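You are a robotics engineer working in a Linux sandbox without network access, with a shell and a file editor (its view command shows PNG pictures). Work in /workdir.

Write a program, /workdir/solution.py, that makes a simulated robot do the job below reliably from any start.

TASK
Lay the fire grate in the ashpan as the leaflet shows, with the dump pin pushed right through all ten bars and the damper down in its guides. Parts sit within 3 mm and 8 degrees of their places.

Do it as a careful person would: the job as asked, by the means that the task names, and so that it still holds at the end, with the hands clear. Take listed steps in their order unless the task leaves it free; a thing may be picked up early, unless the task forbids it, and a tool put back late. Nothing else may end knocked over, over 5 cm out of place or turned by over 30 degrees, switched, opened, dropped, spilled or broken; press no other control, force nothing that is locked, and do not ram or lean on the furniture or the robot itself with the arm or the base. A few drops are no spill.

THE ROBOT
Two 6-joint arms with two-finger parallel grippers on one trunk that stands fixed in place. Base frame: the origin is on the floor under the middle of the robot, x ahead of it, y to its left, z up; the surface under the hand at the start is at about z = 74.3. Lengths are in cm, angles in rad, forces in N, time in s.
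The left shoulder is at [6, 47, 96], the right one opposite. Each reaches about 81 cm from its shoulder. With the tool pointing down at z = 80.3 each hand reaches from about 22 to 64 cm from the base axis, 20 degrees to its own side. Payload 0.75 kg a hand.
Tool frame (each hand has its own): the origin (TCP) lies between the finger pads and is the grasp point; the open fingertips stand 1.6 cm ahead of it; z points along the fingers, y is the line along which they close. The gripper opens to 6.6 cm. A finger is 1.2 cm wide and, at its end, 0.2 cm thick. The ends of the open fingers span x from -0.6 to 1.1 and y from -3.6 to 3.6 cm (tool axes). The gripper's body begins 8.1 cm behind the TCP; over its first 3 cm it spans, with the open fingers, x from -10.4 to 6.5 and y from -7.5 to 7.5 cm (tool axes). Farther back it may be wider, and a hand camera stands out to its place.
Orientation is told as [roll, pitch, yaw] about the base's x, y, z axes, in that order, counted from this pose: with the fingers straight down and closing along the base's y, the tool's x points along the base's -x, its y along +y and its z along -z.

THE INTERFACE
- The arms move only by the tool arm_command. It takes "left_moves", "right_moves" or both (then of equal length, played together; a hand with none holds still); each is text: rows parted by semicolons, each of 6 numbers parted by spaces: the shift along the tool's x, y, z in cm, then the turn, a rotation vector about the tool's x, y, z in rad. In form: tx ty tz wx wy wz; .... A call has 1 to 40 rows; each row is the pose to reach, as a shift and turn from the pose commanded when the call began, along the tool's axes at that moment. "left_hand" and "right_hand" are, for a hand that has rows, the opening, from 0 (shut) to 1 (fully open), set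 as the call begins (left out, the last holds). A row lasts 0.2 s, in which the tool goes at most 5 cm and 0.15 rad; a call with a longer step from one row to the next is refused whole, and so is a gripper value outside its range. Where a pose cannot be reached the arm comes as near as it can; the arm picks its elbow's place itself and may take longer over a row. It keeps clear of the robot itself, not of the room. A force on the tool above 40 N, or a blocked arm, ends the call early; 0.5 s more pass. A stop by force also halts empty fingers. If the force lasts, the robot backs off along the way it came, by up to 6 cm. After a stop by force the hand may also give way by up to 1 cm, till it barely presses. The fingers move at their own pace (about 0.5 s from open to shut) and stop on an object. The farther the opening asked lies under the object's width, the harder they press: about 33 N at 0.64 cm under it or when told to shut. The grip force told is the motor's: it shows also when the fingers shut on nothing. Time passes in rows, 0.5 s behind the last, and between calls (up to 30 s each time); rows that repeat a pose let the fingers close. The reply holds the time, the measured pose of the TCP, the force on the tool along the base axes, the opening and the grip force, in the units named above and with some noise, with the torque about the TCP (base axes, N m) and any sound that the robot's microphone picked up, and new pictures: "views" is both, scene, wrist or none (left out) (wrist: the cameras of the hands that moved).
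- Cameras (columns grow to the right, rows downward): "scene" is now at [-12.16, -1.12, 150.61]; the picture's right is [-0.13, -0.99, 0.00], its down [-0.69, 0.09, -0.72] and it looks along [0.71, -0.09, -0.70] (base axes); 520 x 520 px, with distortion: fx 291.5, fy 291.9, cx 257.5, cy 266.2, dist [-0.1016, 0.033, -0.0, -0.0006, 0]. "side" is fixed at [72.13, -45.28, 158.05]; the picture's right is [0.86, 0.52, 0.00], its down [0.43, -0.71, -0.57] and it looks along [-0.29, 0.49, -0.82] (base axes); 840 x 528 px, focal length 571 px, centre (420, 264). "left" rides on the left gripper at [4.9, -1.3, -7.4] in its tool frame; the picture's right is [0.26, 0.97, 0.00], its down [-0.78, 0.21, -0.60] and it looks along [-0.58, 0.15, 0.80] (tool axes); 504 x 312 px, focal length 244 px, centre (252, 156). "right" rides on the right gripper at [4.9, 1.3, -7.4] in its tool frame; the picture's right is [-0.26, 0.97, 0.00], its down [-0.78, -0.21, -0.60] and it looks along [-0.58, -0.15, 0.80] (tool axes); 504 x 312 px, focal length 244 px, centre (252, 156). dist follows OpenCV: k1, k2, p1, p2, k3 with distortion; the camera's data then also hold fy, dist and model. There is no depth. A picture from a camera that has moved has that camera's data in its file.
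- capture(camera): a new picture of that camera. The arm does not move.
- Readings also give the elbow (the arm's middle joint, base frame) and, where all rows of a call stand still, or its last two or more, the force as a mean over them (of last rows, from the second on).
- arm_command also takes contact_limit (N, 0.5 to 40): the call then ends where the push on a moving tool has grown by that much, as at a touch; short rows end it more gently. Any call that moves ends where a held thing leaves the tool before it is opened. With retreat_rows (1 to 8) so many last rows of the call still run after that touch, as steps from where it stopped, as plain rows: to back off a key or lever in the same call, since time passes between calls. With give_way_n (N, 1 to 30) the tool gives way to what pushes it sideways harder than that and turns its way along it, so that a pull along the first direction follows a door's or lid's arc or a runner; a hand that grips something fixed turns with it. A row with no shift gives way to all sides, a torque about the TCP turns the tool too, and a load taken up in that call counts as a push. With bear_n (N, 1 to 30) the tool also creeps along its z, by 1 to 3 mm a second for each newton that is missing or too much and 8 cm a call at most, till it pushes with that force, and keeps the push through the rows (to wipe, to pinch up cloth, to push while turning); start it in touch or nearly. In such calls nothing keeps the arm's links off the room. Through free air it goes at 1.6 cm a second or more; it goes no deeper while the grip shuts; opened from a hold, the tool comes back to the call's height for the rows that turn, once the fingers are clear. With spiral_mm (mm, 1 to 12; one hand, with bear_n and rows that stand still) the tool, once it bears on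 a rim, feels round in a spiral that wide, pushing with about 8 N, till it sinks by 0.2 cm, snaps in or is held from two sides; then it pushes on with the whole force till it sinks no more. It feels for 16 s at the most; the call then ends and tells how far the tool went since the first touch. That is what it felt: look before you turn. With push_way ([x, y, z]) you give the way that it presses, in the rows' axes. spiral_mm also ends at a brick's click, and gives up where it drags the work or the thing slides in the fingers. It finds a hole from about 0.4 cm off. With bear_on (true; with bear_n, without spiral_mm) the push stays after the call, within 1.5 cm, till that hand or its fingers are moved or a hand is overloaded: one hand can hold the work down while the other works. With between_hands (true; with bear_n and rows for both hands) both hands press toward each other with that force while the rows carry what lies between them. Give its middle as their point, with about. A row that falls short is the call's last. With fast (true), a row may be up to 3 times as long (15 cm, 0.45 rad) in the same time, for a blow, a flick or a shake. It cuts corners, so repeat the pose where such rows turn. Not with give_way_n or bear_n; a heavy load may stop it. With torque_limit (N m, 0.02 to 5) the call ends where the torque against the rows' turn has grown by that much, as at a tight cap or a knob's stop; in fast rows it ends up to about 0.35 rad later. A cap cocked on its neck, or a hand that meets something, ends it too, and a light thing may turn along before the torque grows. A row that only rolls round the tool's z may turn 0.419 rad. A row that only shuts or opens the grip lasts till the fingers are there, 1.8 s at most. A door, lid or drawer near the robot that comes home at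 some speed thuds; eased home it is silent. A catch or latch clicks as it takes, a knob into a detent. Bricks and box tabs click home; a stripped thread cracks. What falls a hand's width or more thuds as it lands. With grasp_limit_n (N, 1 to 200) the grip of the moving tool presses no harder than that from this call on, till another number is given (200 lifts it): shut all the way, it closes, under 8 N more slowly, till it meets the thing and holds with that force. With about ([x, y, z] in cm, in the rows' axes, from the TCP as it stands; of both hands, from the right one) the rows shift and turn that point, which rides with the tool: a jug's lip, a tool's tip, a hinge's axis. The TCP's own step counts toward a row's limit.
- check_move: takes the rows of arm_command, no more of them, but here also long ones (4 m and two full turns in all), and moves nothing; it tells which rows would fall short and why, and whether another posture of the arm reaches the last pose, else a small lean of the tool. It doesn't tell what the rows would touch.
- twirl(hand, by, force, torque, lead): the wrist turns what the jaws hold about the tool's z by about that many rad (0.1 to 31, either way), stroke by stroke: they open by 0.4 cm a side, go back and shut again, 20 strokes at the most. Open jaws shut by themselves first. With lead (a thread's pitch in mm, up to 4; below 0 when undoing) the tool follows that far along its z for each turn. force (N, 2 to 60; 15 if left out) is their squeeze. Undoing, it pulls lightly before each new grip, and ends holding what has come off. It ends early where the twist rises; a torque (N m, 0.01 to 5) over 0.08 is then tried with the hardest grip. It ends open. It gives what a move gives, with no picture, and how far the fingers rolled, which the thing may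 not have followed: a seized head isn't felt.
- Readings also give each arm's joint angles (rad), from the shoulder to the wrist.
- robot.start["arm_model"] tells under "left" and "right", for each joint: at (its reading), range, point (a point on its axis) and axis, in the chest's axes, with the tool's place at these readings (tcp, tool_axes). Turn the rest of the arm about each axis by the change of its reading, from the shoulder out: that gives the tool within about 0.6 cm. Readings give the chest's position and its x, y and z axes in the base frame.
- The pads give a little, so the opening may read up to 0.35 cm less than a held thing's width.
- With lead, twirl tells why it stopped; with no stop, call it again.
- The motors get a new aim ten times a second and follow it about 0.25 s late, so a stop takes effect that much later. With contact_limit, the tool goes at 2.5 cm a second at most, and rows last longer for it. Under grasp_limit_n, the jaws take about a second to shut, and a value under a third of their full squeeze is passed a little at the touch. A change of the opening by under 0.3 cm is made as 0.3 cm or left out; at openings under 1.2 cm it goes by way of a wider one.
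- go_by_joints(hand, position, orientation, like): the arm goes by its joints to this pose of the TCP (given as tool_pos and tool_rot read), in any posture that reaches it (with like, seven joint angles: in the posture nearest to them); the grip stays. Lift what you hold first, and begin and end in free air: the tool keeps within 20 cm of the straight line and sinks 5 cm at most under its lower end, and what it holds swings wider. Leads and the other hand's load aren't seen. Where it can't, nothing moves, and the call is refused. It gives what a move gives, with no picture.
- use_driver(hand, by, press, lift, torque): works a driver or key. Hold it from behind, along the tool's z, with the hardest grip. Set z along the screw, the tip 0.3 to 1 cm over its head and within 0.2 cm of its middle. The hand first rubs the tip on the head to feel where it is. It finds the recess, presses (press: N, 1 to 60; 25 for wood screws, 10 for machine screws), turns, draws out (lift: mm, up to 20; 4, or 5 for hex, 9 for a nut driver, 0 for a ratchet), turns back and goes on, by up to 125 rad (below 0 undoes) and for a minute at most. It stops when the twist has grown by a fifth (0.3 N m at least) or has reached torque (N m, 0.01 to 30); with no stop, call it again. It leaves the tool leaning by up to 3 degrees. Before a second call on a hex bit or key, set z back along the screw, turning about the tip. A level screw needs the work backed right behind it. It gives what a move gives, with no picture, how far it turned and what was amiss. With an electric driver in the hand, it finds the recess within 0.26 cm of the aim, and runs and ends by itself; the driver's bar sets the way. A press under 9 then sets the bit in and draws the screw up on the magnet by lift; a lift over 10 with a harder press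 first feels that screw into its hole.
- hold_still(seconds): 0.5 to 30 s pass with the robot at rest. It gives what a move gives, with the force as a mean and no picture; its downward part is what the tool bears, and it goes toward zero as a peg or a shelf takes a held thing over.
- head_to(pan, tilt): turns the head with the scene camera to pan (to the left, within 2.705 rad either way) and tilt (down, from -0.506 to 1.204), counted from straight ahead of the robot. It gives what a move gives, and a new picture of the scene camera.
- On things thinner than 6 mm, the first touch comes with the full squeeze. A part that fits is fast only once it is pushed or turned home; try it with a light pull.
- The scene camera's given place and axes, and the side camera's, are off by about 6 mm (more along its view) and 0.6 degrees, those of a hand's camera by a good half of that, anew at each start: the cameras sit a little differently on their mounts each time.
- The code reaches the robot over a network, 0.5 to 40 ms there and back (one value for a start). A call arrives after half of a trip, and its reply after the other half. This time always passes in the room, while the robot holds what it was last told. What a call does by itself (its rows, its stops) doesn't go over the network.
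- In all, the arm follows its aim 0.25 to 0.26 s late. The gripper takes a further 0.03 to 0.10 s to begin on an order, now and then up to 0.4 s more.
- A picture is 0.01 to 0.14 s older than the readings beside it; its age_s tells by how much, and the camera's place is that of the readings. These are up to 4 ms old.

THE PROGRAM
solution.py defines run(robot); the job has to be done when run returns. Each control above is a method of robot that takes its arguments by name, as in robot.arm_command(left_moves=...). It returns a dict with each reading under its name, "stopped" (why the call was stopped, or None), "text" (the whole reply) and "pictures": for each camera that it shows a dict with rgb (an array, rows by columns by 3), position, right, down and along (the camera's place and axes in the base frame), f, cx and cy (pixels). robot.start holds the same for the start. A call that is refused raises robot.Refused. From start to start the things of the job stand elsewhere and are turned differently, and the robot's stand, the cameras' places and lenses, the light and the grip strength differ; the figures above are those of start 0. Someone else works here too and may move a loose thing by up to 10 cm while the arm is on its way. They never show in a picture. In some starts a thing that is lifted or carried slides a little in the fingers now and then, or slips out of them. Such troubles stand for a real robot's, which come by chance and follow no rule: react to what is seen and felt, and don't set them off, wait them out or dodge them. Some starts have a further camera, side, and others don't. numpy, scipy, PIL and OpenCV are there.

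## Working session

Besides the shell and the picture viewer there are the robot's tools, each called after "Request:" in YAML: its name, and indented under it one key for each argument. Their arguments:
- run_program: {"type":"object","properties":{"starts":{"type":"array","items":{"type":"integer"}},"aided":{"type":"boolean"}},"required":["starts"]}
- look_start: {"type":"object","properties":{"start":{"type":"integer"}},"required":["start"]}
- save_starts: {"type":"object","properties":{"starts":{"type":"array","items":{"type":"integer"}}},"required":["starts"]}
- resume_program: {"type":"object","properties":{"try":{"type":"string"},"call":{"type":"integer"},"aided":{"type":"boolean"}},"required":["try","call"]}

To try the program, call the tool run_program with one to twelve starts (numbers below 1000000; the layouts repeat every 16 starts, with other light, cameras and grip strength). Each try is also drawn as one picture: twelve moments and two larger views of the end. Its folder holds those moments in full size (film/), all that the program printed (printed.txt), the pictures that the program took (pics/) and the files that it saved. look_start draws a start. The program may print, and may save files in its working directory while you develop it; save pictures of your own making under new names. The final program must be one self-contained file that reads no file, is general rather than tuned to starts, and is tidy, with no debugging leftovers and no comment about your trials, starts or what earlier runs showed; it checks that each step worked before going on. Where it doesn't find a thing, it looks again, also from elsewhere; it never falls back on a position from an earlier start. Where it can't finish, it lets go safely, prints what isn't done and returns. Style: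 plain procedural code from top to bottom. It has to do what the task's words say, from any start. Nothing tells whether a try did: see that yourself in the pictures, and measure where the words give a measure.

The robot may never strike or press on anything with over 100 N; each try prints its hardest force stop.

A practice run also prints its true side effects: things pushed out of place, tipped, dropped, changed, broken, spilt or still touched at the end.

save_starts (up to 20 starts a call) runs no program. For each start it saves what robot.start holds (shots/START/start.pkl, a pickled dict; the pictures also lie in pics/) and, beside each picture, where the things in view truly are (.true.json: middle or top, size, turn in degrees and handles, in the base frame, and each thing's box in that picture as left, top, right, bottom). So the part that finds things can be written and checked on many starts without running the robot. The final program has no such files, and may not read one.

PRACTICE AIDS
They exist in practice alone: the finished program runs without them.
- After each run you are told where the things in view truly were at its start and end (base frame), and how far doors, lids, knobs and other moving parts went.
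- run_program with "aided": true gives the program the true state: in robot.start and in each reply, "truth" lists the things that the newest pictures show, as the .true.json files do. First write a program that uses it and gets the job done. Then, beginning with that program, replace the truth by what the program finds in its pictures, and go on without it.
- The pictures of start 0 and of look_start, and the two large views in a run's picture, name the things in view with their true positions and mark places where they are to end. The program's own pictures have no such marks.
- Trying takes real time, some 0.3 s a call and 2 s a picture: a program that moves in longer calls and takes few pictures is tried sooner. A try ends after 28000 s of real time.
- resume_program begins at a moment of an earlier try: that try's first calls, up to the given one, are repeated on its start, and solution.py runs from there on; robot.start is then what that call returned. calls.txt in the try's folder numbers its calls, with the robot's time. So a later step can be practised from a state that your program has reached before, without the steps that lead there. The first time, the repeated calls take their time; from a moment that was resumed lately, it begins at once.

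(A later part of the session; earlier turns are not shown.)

Request:
run_program:
  starts: [35,32,37,39,42,43,44,47]
  aided: false

```text
start 35: the program ran to its end; ended at 893 s after 518 calls; force stops 0; side effects: none; picture: runs/023_start35/film.png
truly, at the start (base frame, cm): notched bearer middle [63.5, 8.5, 77.4], turned -90.0 degrees; notched bearer middle [63.5, -18.5, 77.4], turned -90.0 degrees; fire bar middle [51.0, 7.8, 76.7], turned -90.0 degrees; fire bar middle [51.0, 10.7, 76.7], turned -90.0 degrees; fire bar middle [51.0, 13.6, 76.7], turned -90.0 degrees; fire bar middle [51.0, 16.5, 76.7], turned -90.0 degrees; fire bar middle [48.4, 23.3, 74.6], turned 90.0 degrees; fire bar middle [51.0, -17.8, 76.7], turned -90.0 degrees; fire bar middle [51.0, -20.7, 76.7], turned -90.0 degrees; fire bar middle [51.0, -23.6, 76.7], turned -90.0 degrees; fire bar middle [51.0, -26.5, 76.7], turned -90.0 degrees; fire bar middle [51.0, -29.4, 76.7], turned -90.0 degrees; damper middle [38.0, -15.4, 77.4], turned 59.0 degrees; dump pin middle [38.4, 8.5, 77.2], turned 0.0 degrees; ashpan middle [50.6, -5.0, 79.0], turned -90.0 degrees; grate kit board middle [51.0, -5.0, 75.9], turned -90.0 degrees
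truly, at the end (base frame, cm): notched bearer middle [47.0, -5.0, 79.6], turned -90.0 degrees; notched bearer middle [55.0, -5.0, 79.6], turned -90.0 degrees; fire bar middle [51.1, -4.1, 81.3], turned -89.0 degrees; fire bar middle [51.1, -2.5, 81.3], turned -89.0 degrees; fire bar middle [51.0, -0.8, 81.3], turned -89.0 degrees; fire bar middle [51.0, 0.8, 81.3], turned -89.0 degrees; fire bar middle [51.0, 2.5, 81.3], turned 90.0 degrees; fire bar middle [51.1, -5.8, 81.3], turned -89.0 degrees; fire bar middle [51.0, -7.5, 81.3], turned -90.0 degrees; fire bar middle [51.0, -9.1, 81.3], turned -90.0 degrees; fire bar middle [51.1, -10.8, 81.3], turned -89.0 degrees; fire bar middle [51.1, -12.5, 81.3], turned -90.0 degrees; damper middle [43.0, -5.0, 78.2], turned -90.0 degrees; dump pin middle [51.1, -4.9, 81.2], turned 0.0 degrees; engine lamp middle [37.3, 40.0, 77.3], turned -90.0 degrees; grease cup middle [37.5, 33.5, 75.8], turned -90.0 degrees
search bar 12 True [-2.683 28.386 -0.785 -1.832  0.001 -0.007] [(82, 312, -0.06), (82, 312, -0.06), (77, 335, -0.01), (72, 330, 0.02)]
search damper 14 True [-13.92   -9.916   2.182   0.288  -0.073   2.587] [(422, 967, -0.02), (421, 964, -0.03), (336, 938, -0.23), (336, 938, -0.23)]
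no plan bar
search bar 12 True [-15.439  29.302  -0.949   0.097  -2.274  -2.075] [(196, 810, -0.02), (191, 825, -0.02), (191, 828, -0.02), (189, 834, -0.02)]
The grate is laid, the pin pushed through and the damper down.

start 32: the program ran to its end; ended at 747 s after 236 calls; force stops 0; side effects: none; picture: runs/023_start32/film.png
truly, at the start (base frame, cm): notched bearer middle [58.5, 13.5, 77.4], turned -90.0 degrees; notched bearer middle [58.5, -13.5, 77.4], turned -90.0 degrees; fire bar middle [46.0, 12.8, 76.7], turned -90.0 degrees; fire bar middle [46.0, 15.7, 76.7], turned -90.0 degrees; fire bar middle [46.0, 18.6, 76.7], turned -90.0 degrees; fire bar middle [46.0, 21.5, 76.7], turned -90.0 degrees; fire bar middle [46.0, 24.4, 76.7], turned -90.0 degrees; fire bar middle [46.0, -12.8, 76.7], turned -90.0 degrees; fire bar middle [46.0, -15.7, 76.7], turned -90.0 degrees; fire bar middle [46.0, -18.6, 76.7], turned -90.0 degrees; fire bar middle [46.0, -21.5, 76.7], turned -90.0 degrees; fire bar middle [46.0, -24.4, 76.7], turned -90.0 degrees; damper middle [32.9, -10.9, 77.4], turned 52.0 degrees; dump pin middle [33.4, 13.5, 77.2], turned 0.0 degrees; ashpan middle [45.6, 0.0, 79.0], turned -90.0 degrees; grate kit board middle [46.0, 0.0, 75.9], turned -90.0 degrees
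truly, at the end (base frame, cm): notched bearer middle [61.4, 13.8, 75.8], turned -90.0 degrees; notched bearer middle [50.0, 0.0, 79.6], turned -90.0 degrees; fire bar middle [46.0, 12.8, 76.7], turned -90.0 degrees; fire bar middle [46.0, 15.7, 76.7], turned -90.0 degrees; fire bar middle [46.0, 18.6, 76.7], turned -90.0 degrees; fire bar middle [46.0, 21.5, 76.7], turned -90.0 degrees; fire bar middle [46.0, 24.4, 76.7], turned -90.0 degrees; fire bar middle [46.0, -12.8, 76.7], turned -90.0 degrees; fire bar middle [46.0, -15.7, 76.7], turned -90.0 degrees; fire bar middle [46.0, -18.6, 76.7], turned -90.0 degrees; fire bar middle [46.0, -21.5, 76.7], turned -90.0 degrees; fire bar middle [46.0, -24.4, 76.7], turned -90.0 degrees; damper middle [32.9, -10.9, 77.4], turned 52.0 degrees; dump pin middle [33.4, 13.5, 77.2], turned 0.0 degrees; engine lamp middle [32.3, 45.0, 77.3], turned -90.0 degrees; grease cup middle [32.5, 38.5, 75.8], turned -90.0 degrees
search damper 14 True [-13.874 -10.28    2.195   0.281  -0.09    2.466] [(325, 914, -0.01), (307, 877, -0.03), (241, 913, -0.28), (240, 913, -0.28)]
bearer 2 False 2.3 ll 
search bearer 2 True [12.57  13.655  1.91  -0.007  0.002  3.139] [(532, 1643, -0.06), (530, 1642, -0.06), (2, 1285, -0.07), (2, 1285, -0.07)]
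bearer 2 False 2.1 ll 
search bearer 2 True [15.481 13.768  0.301 -0.002  1.516  0.001] [(517, 1584, -0.11), (517, 1585, -0.11), (517, 1585, -0.11), (516, 1581, -0.11)]
no plan bearer
search bearer 2 True [15.481 13.761  0.304  0.     1.513  0.003] [(563, 1661, -0.12), (563, 1662, -0.12), (563, 1662, -0.12), (560, 1661, -0.11)]
no plan bearer
search bearer 2 True [15.481 13.766  0.302 -2.159  0.    -2.278] [(559, 1662, -0.12), (559, 1656, -0.11), (559, 1662, -0.12), (557, 1657, -0.11)]
no plan bearer
search bearer 2 True [15.479 13.761  0.293  0.     1.517  0.004] [(558, 1672, -0.13), (557, 1670, -0.13), (557, 1672, -0.13), (554, 1664, -0.13)]
no plan bearer
search bearer 2 True [15.482 13.765  0.299 -2.157 -0.    -2.28 ] [(572, 1663, -0.12), (572, 1663, -0.12), (570, 1662, -0.12), (568, 1657, -0.11)]
no plan bearer
Not done, still to be put in: bearer x 1, bar x 10, pin x 1, damper x 1

start 37: the program ran to its end; ended at 736 s after 475 calls; force stops 0; side effects: none; picture: runs/023_start37/film.png
truly, at the start (base frame, cm): notched bearer middle [58.5, 13.5, 77.4], turned -90.0 degrees; notched bearer middle [58.5, -13.5, 77.4], turned -90.0 degrees; fire bar middle [46.0, 12.8, 76.7], turned -90.0 degrees; fire bar middle [46.0, 15.7, 76.7], turned -90.0 degrees; fire bar middle [46.0, 18.6, 76.7], turned -90.0 degrees; fire bar middle [46.0, 21.5, 76.7], turned -90.0 degrees; fire bar middle [46.0, 24.4, 76.7], turned -90.0 degrees; fire bar middle [46.0, -12.8, 76.7], turned -90.0 degrees; fire bar middle [46.0, -15.7, 76.7], turned -90.0 degrees; fire bar middle [46.0, -18.6, 76.7], turned -90.0 degrees; fire bar middle [46.0, -21.5, 76.7], turned -90.0 degrees; fire bar middle [46.0, -24.4, 76.7], turned -90.0 degrees; damper middle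 [32.7, -12.4, 77.3], turned 97.0 degrees; dump pin middle [33.4, 13.5, 77.2], turned 0.0 degrees; ashpan middle [45.6, 0.0, 79.0], turned -90.0 degrees; grate kit board middle [46.0, 0.0, 75.9], turned -90.0 degrees
truly, at the end (base frame, cm): notched bearer middle [50.2, -0.1, 79.6], turned -90.0 degrees; notched bearer middle [42.1, 0.0, 79.6], turned -90.0 degrees; fire bar middle [46.2, 0.8, 81.3], turned -90.0 degrees; fire bar middle [46.2, 2.5, 81.3], turned -90.0 degrees; fire bar middle [46.2, 4.1, 81.3], turned -90.0 degrees; fire bar middle [46.3, 5.7, 81.3], turned -90.0 degrees; fire bar middle [46.2, 7.4, 81.3], turned -91.0 degrees; fire bar middle [46.3, -0.9, 81.3], turned -90.0 degrees; fire bar middle [46.2, -2.5, 81.3], turned -90.0 degrees; fire bar middle [46.1, -4.2, 81.3], turned -90.0 degrees; fire bar middle [46.1, -5.8, 81.3], turned -90.0 degrees; fire bar middle [46.1, -7.5, 81.3], turned -90.0 degrees; damper middle [38.1, 0.0, 78.2], turned -91.0 degrees; dump pin middle [46.3, 0.1, 81.2], turned 179.0 degrees; engine lamp middle [32.3, 45.0, 77.3], turned -90.0 degrees; grease cup middle [32.5, 38.5, 75.8], turned -90.0 degrees
search damper 14 True [-14.214 -12.478   2.128  -0.395  -0.029  -2.995] [(279, 933, -0.05), (271, 939, -0.03), (247, 926, -0.06), (245, 930, -0.05)]
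The grate is laid, the pin pushed through and the damper down.

start 39: the program ran to its end; ended at 733 s after 470 calls; force stops 0; side effects: none; picture: runs/023_start39/film.png
truly, at the start (base frame, cm): notched bearer middle [58.5, 18.5, 77.4], turned -90.0 degrees; notched bearer middle [58.5, -8.5, 77.4], turned -90.0 degrees; fire bar middle [46.0, 17.8, 76.7], turned -90.0 degrees; fire bar middle [46.0, 20.7, 76.7], turned -90.0 degrees; fire bar middle [46.0, 23.6, 76.7], turned -90.0 degrees; fire bar middle [46.0, 26.5, 76.7], turned -90.0 degrees; fire bar middle [46.0, 29.4, 76.7], turned -90.0 degrees; fire bar middle [46.0, -7.8, 76.7], turned -90.0 degrees; fire bar middle [46.0, -10.7, 76.7], turned -90.0 degrees; fire bar middle [46.0, -13.6, 76.7], turned -90.0 degrees; fire bar middle [46.0, -16.5, 76.7], turned -90.0 degrees; fire bar middle [46.0, -19.4, 76.7], turned -90.0 degrees; damper middle [32.4, -3.1, 76.3], turned 58.0 degrees; dump pin middle [33.4, 18.5, 77.2], turned 0.0 degrees; ashpan middle [45.6, 5.0, 79.0], turned -90.0 degrees; grate kit board middle [46.0, 5.0, 75.9], turned -90.0 degrees
truly, at the end (base frame, cm): notched bearer middle [50.1, 5.1, 79.6], turned -90.0 degrees; notched bearer middle [42.0, 5.0, 79.6], turned -90.0 degrees; fire bar middle [45.9, 5.8, 81.3], turned -90.0 degrees; fire bar middle [46.0, 7.5, 81.3], turned -90.0 degrees; fire bar middle [46.0, 9.2, 81.3], turned -90.0 degrees; fire bar middle [46.1, 10.9, 81.3], turned -90.0 degrees; fire bar middle [46.0, 12.5, 81.3], turned -90.0 degrees; fire bar middle [46.1, 4.2, 81.3], turned -90.0 degrees; fire bar middle [46.1, 2.5, 81.3], turned -90.0 degrees; fire bar middle [46.0, 0.9, 81.3], turned -90.0 degrees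; fire bar middle [46.1, -0.7, 81.3], turned -90.0 degrees; fire bar middle [46.0, -2.4, 81.3], turned -90.0 degrees; damper middle [38.0, 5.0, 78.2], turned -90.0 degrees; dump pin middle [46.0, 5.1, 81.2], turned 0.0 degrees; grease cup middle [32.5, 43.5, 75.8], turned -90.0 degrees; grease cup middle [32.5, 36.5, 75.8], turned -90.0 degrees
search damper 14 True [-14.202  -7.785   1.575   1.017  -0.292   2.404] [(349, 690, -0.07), (348, 689, -0.07), (242, 684, -0.57), (242, 684, -0.57)]
The grate is laid, the pin pushed through and the damper down.

start 42: the program ran to its end; ended at 645 s after 442 calls; force stops 0; side effects: none; picture: runs/023_start42/film.png
truly, at the start (base frame, cm): notched bearer middle [58.5, 8.5, 77.4], turned -90.0 degrees; notched bearer middle [58.5, -18.5, 77.4], turned -90.0 degrees; fire bar middle [46.0, 7.8, 76.7], turned -90.0 degrees; fire bar middle [46.0, 10.7, 76.7], turned -90.0 degrees; fire bar middle [46.0, 13.6, 76.7], turned -90.0 degrees; fire bar middle [46.0, 16.5, 76.7], turned -90.0 degrees; fire bar middle [46.0, 19.4, 76.7], turned -90.0 degrees; fire bar middle [46.0, -17.8, 76.7], turned -90.0 degrees; fire bar middle [46.0, -20.7, 76.7], turned -90.0 degrees; fire bar middle [46.0, -23.6, 76.7], turned -90.0 degrees; fire bar middle [46.0, -26.5, 76.7], turned -90.0 degrees; fire bar middle [46.0, -29.4, 76.7], turned -90.0 degrees; damper middle [33.4, -20.0, 77.7], turned -90.0 degrees; dump pin middle [33.4, 8.5, 77.2], turned 0.0 degrees; ashpan middle [45.6, -5.0, 79.0], turned -90.0 degrees; grate kit board middle [46.0, -5.0, 75.9], turned -90.0 degrees
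truly, at the end (base frame, cm): notched bearer middle [42.0, -5.0, 79.6], turned -90.0 degrees; notched bearer middle [50.0, -5.0, 79.6], turned -90.0 degrees; fire bar middle [46.1, -4.2, 81.3], turned -90.0 degrees; fire bar middle [46.0, -2.5, 81.3], turned -90.0 degrees; fire bar middle [46.0, -0.9, 81.3], turned -90.0 degrees; fire bar middle [46.0, 0.8, 81.3], turned -90.0 degrees; fire bar middle [46.0, 2.4, 81.3], turned -90.0 degrees; fire bar middle [46.0, -5.9, 81.3], turned -90.0 degrees; fire bar middle [46.0, -7.5, 81.3], turned -90.0 degrees; fire bar middle [46.0, -9.2, 81.3], turned -90.0 degrees; fire bar middle [46.0, -10.8, 81.3], turned -90.0 degrees; fire bar middle [46.0, -12.5, 81.3], turned -90.0 degrees; damper middle [38.0, -5.0, 78.2], turned -90.0 degrees; dump pin middle [46.1, -4.9, 81.2], turned 0.0 degrees; engine lamp middle [32.3, 40.0, 77.3], turned -90.0 degrees; grease cup middle [32.5, 33.5, 75.8], turned -90.0 degrees
The grate is laid, the pin pushed through and the damper down.

start 43: the program ran to its end; ended at 1740 s after 791 calls; force stops 1, the hardest at 40 N; side effects: none; picture: runs/023_start43/film.png
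truly, at the start (base frame, cm): notched bearer middle [63.5, 8.5, 77.4], turned -90.0 degrees; notched bearer middle [63.5, -18.5, 77.4], turned -90.0 degrees; fire bar middle [51.0, 7.8, 76.7], turned -90.0 degrees; fire bar middle [51.0, 10.7, 76.7], turned -90.0 degrees; fire bar middle [51.0, 13.6, 76.7], turned -90.0 degrees; fire bar middle [51.0, 16.5, 76.7], turned -90.0 degrees; fire bar middle [51.0, 19.4, 76.7], turned -90.0 degrees; fire bar middle [51.0, -17.8, 76.7], turned -90.0 degrees; fire bar middle [51.0, -20.7, 76.7], turned -90.0 degrees; fire bar middle [51.0, -23.6, 76.7], turned -90.0 degrees; fire bar middle [51.0, -26.5, 76.7], turned -90.0 degrees; fire bar middle [51.0, -29.4, 76.7], turned -90.0 degrees; damper middle [34.9, -12.5, 75.4], turned -79.0 degrees; dump pin middle [38.4, 8.5, 77.2], turned 0.0 degrees; grease cup middle [37.5, 26.5, 75.8], turned -90.0 degrees; safety valve middle [45.5, 26.5, 76.9], turned -90.0 degrees
truly, at the end (base frame, cm): notched bearer middle [47.1, -4.9, 79.6], turned -90.0 degrees; notched bearer middle [55.1, -4.9, 79.6], turned -90.0 degrees; fire bar middle [51.1, -4.1, 81.3], turned -89.0 degrees; fire bar middle [51.1, -2.4, 81.3], turned -90.0 degrees; fire bar middle [51.1, -0.8, 81.3], turned -90.0 degrees; fire bar middle [51.0, 0.9, 81.3], turned -90.0 degrees; fire bar middle [51.1, 2.5, 81.3], turned -90.0 degrees; fire bar middle [51.1, -5.8, 81.3], turned -89.0 degrees; fire bar middle [51.1, -7.4, 81.3], turned -90.0 degrees; fire bar middle [51.1, -9.1, 81.3], turned -90.0 degrees; fire bar middle [51.1, -10.7, 81.3], turned -90.0 degrees; fire bar middle [51.1, -12.4, 81.3], turned -90.0 degrees; damper middle [43.1, -4.8, 78.2], turned -90.0 degrees; dump pin middle [51.2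, -4.8, 81.2], turned 0.0 degrees; engine lamp middle [37.3, 40.0, 77.3], turned -90.0 degrees; grease cup middle [37.5, 33.5, 75.8], turned -90.0 degrees
search damper 14 True [-15.858  -7.401   0.832   0.117  -1.196   0.177] [(449, 958, -0.12), (448, 959, -0.12), (329, 931, -0.59), (329, 931, -0.59)]
damper 14 False 12.3 rl 
search damper 14 True [-15.839  -6.846   0.826   0.015  -1.2     0.028] [(464, 1036, -0.13), (463, 1037, -0.13), (342, 1091, -0.13), (342, 1091, -0.13)]
damper 14 False 12.6 rl 
search damper 14 True [-15.839  -6.729   0.833   0.01   -1.198   0.022] [(477, 1040, -0.13), (476, 1040, -0.13), (352, 1093, -0.13), (352, 1093, -0.13)]
damper 14 False 12.9 rl 
search damper 14 True [-15.835  -6.229   0.826   0.008  -1.198   0.017] [(477, 1038, -0.13), (476, 1038, -0.13), (351, 1094, -0.13), (351, 1094, -0.13)]
damper 14 False 12.9 rl 
search damper 14 True [-15.836  -6.118   0.829  -0.016  -1.197  -0.017] [(476, 1035, -0.13), (476, 1036, -0.13), (349, 1095, -0.14), (349, 1095, -0.14)]
damper 14 False 13.2 rl 
search damper 14 True [-15.84   -6.021   0.833  -0.033  -1.197  -0.04 ] [(476, 1037, -0.13), (475, 1037, -0.13), (346, 1099, -0.14), (346, 1099, -0.14)]
damper 14 False 13.1 rl 
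search damper 14 True [-15.842  -5.837   0.836  -0.046  -1.196  -0.057] [(462, 1035, -0.14), (461, 1035, -0.14), (328, 1099, -0.14), (327, 1098, -0.14)]
damper 14 False 13.3 rl 
search damper 14 True [-15.833  -5.772   0.828  -0.03   -1.196  -0.038] [(479, 1038, -0.14), (479, 1037, -0.14), (349, 1101, -0.14), (349, 1101, -0.14)]
damper 14 False 13.6 rl 
search damper 14 True [-15.836  -5.666   0.832  -0.026  -1.196  -0.03 ] [(484, 1035, -0.13), (482, 1035, -0.13), (346, 1102, -0.13), (346, 1102, -0.13)]
damper 14 False 13.6 rl 
search damper 14 True [-15.837  -5.454   0.823  -0.033  -1.197  -0.041] [(473, 1031, -0.14), (472, 1032, -0.14), (341, 1096, -0.14), (341, 1096, -0.14)]
damper 14 False 13.7 rl 
search damper 14 True [-15.838  -5.308   0.83   -0.024  -1.196  -0.026] [(479, 1035, -0.14), (478, 1035, -0.14), (350, 1094, -0.14), (350, 1094, -0.14)]
damper 14 False 14.0 rl 
search damper 14 True [-15.836  -5.123   0.83   -0.01   -1.197  -0.006] [(467, 1032, -0.14), (467, 1032, -0.14), (343, 1092, -0.14), (343, 1092, -0.14)]
damper 14 False 13.0 rl 
search damper 14 True [-0.579  5.208  8.367 -0.618 -0.736 -1.292] [(314, 788, -0.12), (277, 907, -0.1), (242, 792, -0.45), (210, 901, -0.47)]
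The grate is laid, the pin pushed through and the damper down.

start 44: the program ran to its end; ended at 871 s after 537 calls; force stops 0; side effects: none; picture: runs/023_start44/film.png
truly, at the start (base frame, cm): notched bearer middle [58.5, 18.5, 77.4], turned -90.0 degrees; notched bearer middle [58.5, -8.5, 77.4], turned -90.0 degrees; fire bar middle [46.0, 17.8, 76.7], turned -90.0 degrees; fire bar middle [46.0, 20.7, 76.7], turned -90.0 degrees; fire bar middle [46.0, 23.6, 76.7], turned -90.0 degrees; fire bar middle [46.0, 26.5, 76.7], turned -90.0 degrees; fire bar middle [46.0, 29.4, 76.7], turned -90.0 degrees; fire bar middle [46.0, -7.8, 76.7], turned -90.0 degrees; fire bar middle [46.0, -10.7, 76.7], turned -90.0 degrees; fire bar middle [46.0, -13.6, 76.7], turned -90.0 degrees; fire bar middle [46.0, -16.5, 76.7], turned -90.0 degrees; fire bar middle [46.0, -19.4, 76.7], turned -90.0 degrees; damper middle [33.5, -3.4, 76.3], turned 99.0 degrees; dump pin middle [33.4, 18.5, 77.2], turned 0.0 degrees; grease cup middle [32.5, 36.5, 75.8], turned -90.0 degrees; safety valve middle [40.5, 36.5, 76.9], turned -90.0 degrees
truly, at the end (base frame, cm): notched bearer middle [50.0, 5.0, 79.6], turned -90.0 degrees; notched bearer middle [42.1, 5.0, 79.6], turned -90.0 degrees; fire bar middle [46.1, 5.9, 81.3], turned -90.0 degrees; fire bar middle [45.9, 7.5, 81.3], turned -89.0 degrees; fire bar middle [45.9, 9.2, 81.3], turned -90.0 degrees; fire bar middle [45.9, 10.9, 81.3], turned -90.0 degrees; fire bar middle [46.0, 12.5, 81.3], turned -90.0 degrees; fire bar middle [46.1, 4.2, 81.3], turned -90.0 degrees; fire bar middle [46.0, 2.5, 81.3], turned -90.0 degrees; fire bar middle [46.0, 0.9, 81.3], turned -90.0 degrees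; fire bar middle [46.1, -0.8, 81.3], turned -90.0 degrees; fire bar middle [46.1, -2.4, 81.3], turned -90.0 degrees; damper middle [38.0, 5.1, 78.2], turned -90.0 degrees; dump pin middle [46.0, 5.1, 81.2], turned 0.0 degrees; grease cup middle [32.5, 36.5, 75.8], turned -90.0 degrees; grease cup middle [32.5, 43.5, 75.8], turned -90.0 degrees
search damper 14 True [-13.22   -8.525   1.591  -1.16   -0.095  -2.762] [(381, 660, -0.07), (381, 660, -0.07), (268, 667, -0.59), (268, 667, -0.59)]
no plan damper
search damper 14 True [-12.176  -8.651   1.585   1.115  -0.157   2.65 ] [(411, 742, -0.07), (411, 742, -0.07), (285, 738, -0.58), (285, 738, -0.58)]
The grate is laid, the pin pushed through and the damper down.

start 47: the program ran to its end; ended at 694 s after 466 calls; force stops 0; side effects: none; picture: runs/023_start47/film.png
truly, at the start (base frame, cm): notched bearer middle [58.5, 18.5, 77.4], turned -90.0 degrees; notched bearer middle [58.5, -8.5, 77.4], turned -90.0 degrees; fire bar middle [46.0, 17.8, 76.7], turned -90.0 degrees; fire bar middle [46.0, 20.7, 76.7], turned -90.0 degrees; fire bar middle [46.0, 23.6, 76.7], turned -90.0 degrees; fire bar middle [46.0, 26.5, 76.7], turned -90.0 degrees; fire bar middle [46.0, 29.4, 76.7], turned -90.0 degrees; fire bar middle [46.0, -7.8, 76.7], turned -90.0 degrees; fire bar middle [46.0, -10.7, 76.7], turned -90.0 degrees; fire bar middle [46.0, -13.6, 76.7], turned -90.0 degrees; fire bar middle [46.0, -16.5, 76.7], turned -90.0 degrees; fire bar middle [46.0, -19.4, 76.7], turned -90.0 degrees; damper middle [33.6, -2.7, 77.7], turned -92.0 degrees; dump pin middle [33.4, 18.5, 77.2], turned 0.0 degrees; safety valve middle [40.5, 36.5, 76.9], turned -90.0 degrees; grease cup middle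 [32.5, 36.5, 75.8], turned -90.0 degrees
truly, at the end (base frame, cm): notched bearer middle [50.0, 5.0, 79.6], turned -90.0 degrees; notched bearer middle [42.0, 5.0, 79.6], turned -90.0 degrees; fire bar middle [45.9, 5.9, 81.3], turned -90.0 degrees; fire bar middle [46.0, 7.5, 81.3], turned -90.0 degrees; fire bar middle [46.1, 9.2, 81.3], turned -90.0 degrees; fire bar middle [46.1, 10.9, 81.3], turned -90.0 degrees; fire bar middle [45.9, 12.5, 81.3], turned -90.0 degrees; fire bar middle [46.0, 4.2, 81.3], turned -90.0 degrees; fire bar middle [46.0, 2.6, 81.3], turned -90.0 degrees; fire bar middle [46.0, 0.9, 81.3], turned -90.0 degrees; fire bar middle [46.0, -0.8, 81.3], turned -90.0 degrees; fire bar middle [46.0, -2.4, 81.3], turned -90.0 degrees; damper middle [38.0, 5.0, 78.2], turned -90.0 degrees; dump pin middle [46.0, 5.1, 81.2], turned 0.0 degrees; grease cup middle [32.5, 36.5, 75.8], turned -90.0 degrees; grease cup middle [32.5, 43.5, 75.8], turned -90.0 degrees
search damper 14 True [-11.424  -7.685   2.226  -0.005  -0.033  -0.042] [(298, 951, -0.04), (298, 947, -0.05), (212, 918, -0.05), (212, 918, -0.05)]
The grate is laid, the pin pushed through and the damper down.
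```

```bash
cd /workdir; awk '/MARK stock/{c++} c>=1 && c<=2' runs/023_start32/trace.txt | grep -v "views_round\|look_at\|moved" | cut -c1-200 | head -60
```

```text
44 MARK stock cpu 31
45 l grasp/travel/go_to 20 tip [12.52 16.98  3.74] miss [-0.08 -0.31  0.3 ] [  6   2 -16  -7  15  13] o 2.23 t 123.4 
46 l lay/grasp/spot LOOK 46 #37  [ 0.02  0.06 -0.03] 2:75/164 8:98/61 9:100/57 10:100/37
47 l lay/grasp/glide 4 tip [12.49 15.88  2.67] miss [-0.   -0.01 -0.02] [  0  -5  13   6 -13  -9] o 2.23 t 125.5 
48 l lay/grasp/spot LOOK 48 #38  [ 0.03 -0.02  0.02] 2:74/185 8:98/55 9:97/49 10:91/23
49 l lay/grasp/glide 3 tip [12.57 15.25  1.35] miss [-0.07 -0.07  0.1 ] [ 2 -3  2 -1  1  3] o 2.23 t 127.4 
50 l assemble/lay/grasp open 0 -> 0.58 force 23.5
51 EVENT arm_command stopped in row 9 (left hand): the held thing left the tool; the commanded pose is now the measured one None
51 l lay/lift/glide 7 tip [12.53 15.1   5.43] miss [ 0.02  0.08 -0.07] [-1  3 -5 -3  5  5] o 0.0 t 131.5 ('STOP', [])
52 r free_arm/park/go_to 13 tip [-19.24 -39.86  25.17] miss [-0.05  0.12 -0.21] [ 0  9  0  6  2 -2] o 6.6 t 135.1 
54 l take_stock/free_arm/glide 10 tip [12.36 15.23  9.98] miss [ 0.14 -0.12  0.4 ] [ 0 -3 -6  4  0 -5] o 0.0 t 138.8 
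55 l free_arm/park/go_to 19 tip [-19.39  40.14  25.75] miss [ 0.    0.11 -0.75] [-3 27  6 -1  0 -3] o 0.0 t 143.6 
56 MARK search bearer 2 cpu 33
71 MARK stock cpu 52
73 r grasp/travel/go_to 21 tip [ 10.61 -15.22   5.28] miss [0.05 0.03 0.02] [-1  1 -4  7  1 -8] o 4.69 t 203.0 
74 r lay/grasp/spot LOOK 74 #46  [ 0.   -0.03 -0.06] 1:84/290 6:95/23
75 r lay/grasp/glide 4 tip [ 11.57 -15.17   3.99] miss [ 0.08 -0.01  0.06] [-1  0  0 -4 -1  7] o 4.69 t 205.1 
76 r lay/grasp/spot LOOK 76 #47  [0.01 0.04 0.01] 1:75/295
77 r lay/grasp/glide 3 tip [ 12.59 -15.28   3.08] miss [-0.09  0.09 -0.13] [ 2  0  6 -9 -8 14] o 4.69 t 206.9 
78 r lay/grasp/settle 1 tip [ 12.51 -15.2    2.86] miss [-0.04 -0.03  0.13] [ 1 -3  2  0  2  0] o 4.69 t 208.1 
79 r assemble/lay/grasp open 0 -> 4.09 force 22.6
80 r lay/lift/glide 7 tip [ 12.48 -15.28   6.43] miss [0.09 0.07 0.48] [ 2 -5 -7 -1 10  5] o 4.06 t 212.0 
81 r lift/holding/spot LOOK 81 #48  [-0.    0.01  0.02] 1:83/356
81       held bearer 1 at [ 12.345 -13.609   5.106  -0.004  -0.022   0.007] change [ 0.231  0.     0.227  0.001 -0.026  0.   ] 
81 MARK bearer 1 lifted cpu 54
82 r carry/travel/go_to 9 tip [ 4.18 -1.84 10.19] miss [-0.05  0.15  0.22] [  2  -3  -1   0   0 -11] o 4.06 t 215.4 
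83 l post_watcher/travel/go_to 5 tip [-0.74 12.4  15.64] miss [ 0.12 -0.08 -0.27] [ -2  13 -11   2   8   1] o 6.58 t 217.4 
85 lr line_up/holding/spot LOOK 84 #49  [0.02 0.05 0.01] [-0. -0. -0.] 0:89/332 1:83/428 2:91/164 4:93/30 5:92/27 8:100/25 14:94/55
85       held bearer 1 at [ 4.031 -0.123  8.869  0.007  0.01  -0.011] change [ 0.011 -0.002 -0.016 -0.     0.008 -0.   ] 
86 r line_up/steer/glide 3 tip [ 4.21 -1.72  8.85] miss [-0.07  0.05 -0.15] [-1  0  3  6 -5 -2] o 4.06 t 219.7 
87 r line_up/steer/settle 1 tip [ 4.08 -1.71  8.65] miss [0.05 0.04 0.08] [ 0  1 -6  2  3 -4] o 4.06 t 220.9 
89 lr line_up/holding/spot LOOK 88 #51  [-0.01 -0.01  0.01] [ 0.02  0.02 -0.  ] 0:90/319 1:82/440 2:91/191 8:100/25 14:89/55
89       held bearer 1 at [ 3.95  -0.045  7.314 -0.005 -0.004 -0.003] change [-0.    -0.001  0.002  0.001  0.     0.   ] 
90 r lower_in/steer/glide 7 tip [ 4.08 -1.66  5.49] miss [ 0.05 -0.01  0.07] [-1 -1 -1  1  0  2] o 4.06 t 224.0 
92 lr lower_in/holding/spot LOOK 91 #53  [-0.   -0.01  0.  ] [ 0.01 -0.    0.01] 0:92/337 1:82/399 2:90/163 8:100/25 14:85/54
92       held bearer 1 at [ 3.964 -0.01   4.185 -0.002 -0.011 -0.   ] change [-0.039  0.002  0.002 -0.    -0.01   0.002] 
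93 r lay/lower_in/let_go open 4.81 -> 4.86 force 0.0
94 r lower_in/let_go/glide 5 tip [ 2.36 -1.57  8.44] miss [-0.05 -0.14 -0.61] [ 0 11 -3 -1  5 -2] o 4.86 t 228.2 
96 lr lay/lower_in/spot LOOK 95 #55  [-0.01 -0.01  0.  ] [0.01 0.02 0.02] 0:90/420 1:86/399 2:84/224 8:100/23 14:94/54
96 bearer 1 True 3.0 rr [ 0.02 -0.05  0.02]
```

```bash
cd /workdir; n=$(grep -n "damper 14 False\|MARK search damper" runs/023_start43/trace.txt | sed -n 2p | cut -d: -f1); sed -n "$((n-22)),$((n+40))p" runs/023_start43/trace.txt | grep -v "views_round\|look_at\|moved" | cut -c1-190
```

```text
379 r push_pin/steer/glide 5 tip [  0.06 -11.7    5.33] miss [-0.05  0.03 -0.03] [ 1  2 -2  0  3  3] o 1.48 t 584.6 
381 lr lay/push_pin/watched LOOK 380 #196  [-0.    0.01  0.  ] [-0.01  0.    0.01] 0:83/306 2:85/40 3:100/52 4:97/45 5:97/48 6:94/51 7:95/44 8:91/60 9:91/67 10:98/70 11:97/76 12:75/58 13:79/
381       held pin 13 at [ 0.031 -1.983  5.862  0.004 -0.004  0.001] change [ 0.009 -0.004 -0.044  0.    -0.003  0.   ] 
382 r push_pin/steer/glide 3 tip [ -0.02 -10.36   5.33] miss [ 0.03 -0.03 -0.04] [-2  1  0  3  0 -3] o 1.48 t 587.4 
384 lr lay/push_pin/watched LOOK 383 #198  [-0.    0.01  0.  ] [-0.    0.01  0.01] 0:84/347 1:66/27 2:84/46 3:100/50 4:97/45 5:97/47 6:94/50 7:95/45 8:91/60 9:92/65 10:95/70 11:98/77 12:85/6
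384       held pin 13 at [-0.036 -0.65   5.842  0.001 -0.002  0.   ] change [ 0.004 -0.002 -0.042  0.    -0.003  0.   ] 
385 r push_pin/steer/glide 3 tip [ 0.14 -9.78  5.32] miss [-0.14  0.6  -0.05] [ 9  4 -4  6 -7  4] o 1.5 t 590.4 
387 r lay/push_pin/let_go open 2.23 -> 2.18 force 0.1
388 r push_pin/let_go/glide 5 tip [  0.07 -10.71   7.91] miss [0.08 0.03 0.3 ] [ 0 -7  2  0 -3 -2] o 2.18 t 595.0 
392 lr lay/push_pin/spot LOOK 391 #200  [-0.   -0.01 -0.  ] [-0.02 -0.02  0.01] 0:83/428 1:62/24 2:86/53 3:98/68 4:95/67 5:93/80 6:94/115 7:87/104 8:92/82 9:92/71 10:98/60 11:98/56 12:88/34 
392 pin 13 True 0.4 rr [ 0.02 -0.09  0.02]
392 MARK stock cpu 142
394 l grasp/travel/go_to 33 tip [-24.4   44.94  25.35] miss [-0.   -0.01 -0.4 ] [-2 12  5  3 -3  1] o 6.58 t 612.3 
395 r grasp/travel/go_to 20 tip [-15.28  -7.3    3.28] miss [-0.04 -0.02 -0.06] [-1 -1  4  3 -4  1] o 5.28 t 617.3 
396 r lay/grasp/spot LOOK 396 #202  [-0.02 -0.02 -0.01] 0:50/51 14:100/98
397 r lay/grasp/glide 4 tip [-15.55  -7.31   1.65] miss [-0.13 -0.08 -0.01] [ 1 -2  6  0 -1  3] o 5.28 t 619.3 
398 r lay/grasp/spot LOOK 398 #203  [-0.01 -0.02 -0.  ] 14:99/101
399 r lay/grasp/glide 3 tip [-15.94  -7.52   0.64] miss [ 0.03  0.1  -0.08] [  0   7 -10   3   8  -2] o 5.28 t 621.1 
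400 r assemble/lay/grasp open 0 -> 3.96 force 19.5
401 r lay/lift/glide 7 tip [-16.2   -7.33   4.32] miss [ 0.22 -0.08  0.42] [ -3 -13   5  -4  -4   1] o 0.0 t 629.5 
401 MARK search damper 14 cpu 147
418 MARK stock cpu 167
419 r grasp/travel/go_to 12 tip [-15.37  -6.86   3.24] miss [ 0.09  0.04 -0.01] [ 1  1 -3 -3 -1 -3] o 5.3 t 689.9 
420 r lay/grasp/spot LOOK 420 #211  [ 0.01  0.01 -0.01] 0:89/28 14:100/129
421 r lay/grasp/glide 4 tip [-15.58  -6.79   1.64] miss [-0.07 -0.04  0.  ] [ 1 -1  3  0  0  2] o 5.3 t 691.8 
422 r lay/grasp/spot LOOK 422 #212  [-0.02  0.    0.01] 14:100/127
423 r lay/grasp/glide 3 tip [-15.74  -6.85   0.67] miss [-0.15  0.03 -0.11] [ 1  2  1  3  1 -1] o 5.28 t 693.5 
424 r assemble/lay/grasp open 0 -> 3.44 force 20.2
425 r lay/grasp/fail open 5.3 -> 5.24 force 0.1
426 r grasp/fail/glide 6 tip [-15.43  -6.61   3.28] miss [ 0.1  -0.04  0.34] [-2 -8  2  0  2 -5] o 5.34 t 703.3 
426 MARK search damper 14 cpu 170
443 MARK stock cpu 191
445 r grasp/travel/go_to 34 tip [-15.26  -6.76   3.2 ] miss [-0.03  0.06  0.01] [ 1 -1  1  0 -2  7] o 5.3 t 769.5 
```

```bash
cd /workdir && wc -l src/*.py && cat build.sh && ls runs | tail -12
```

```text
    75 src/a_math.py
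   163 src/b_shapes.py
   224 src/c_arms.py
   430 src/d_vision.py
    72 src/e_setup.py
   158 src/f_clear.py
   246 src/fb_find.py
   299 src/g_grips.py
   351 src/h_skills.py
   225 src/z_run.py
  2243 total
#!/bin/sh
cd /workdir; cat src/*.py > solution.py
[ "$1" = final ] || cat devtail.py >> solution.py
python -c "import ast;ast.parse(open('solution.py').read())"
022_start3
022_start4
022_start8
022_start9
023_start32
023_start35
023_start37
023_start39
023_start42
023_start43
023_start44
023_start47
```

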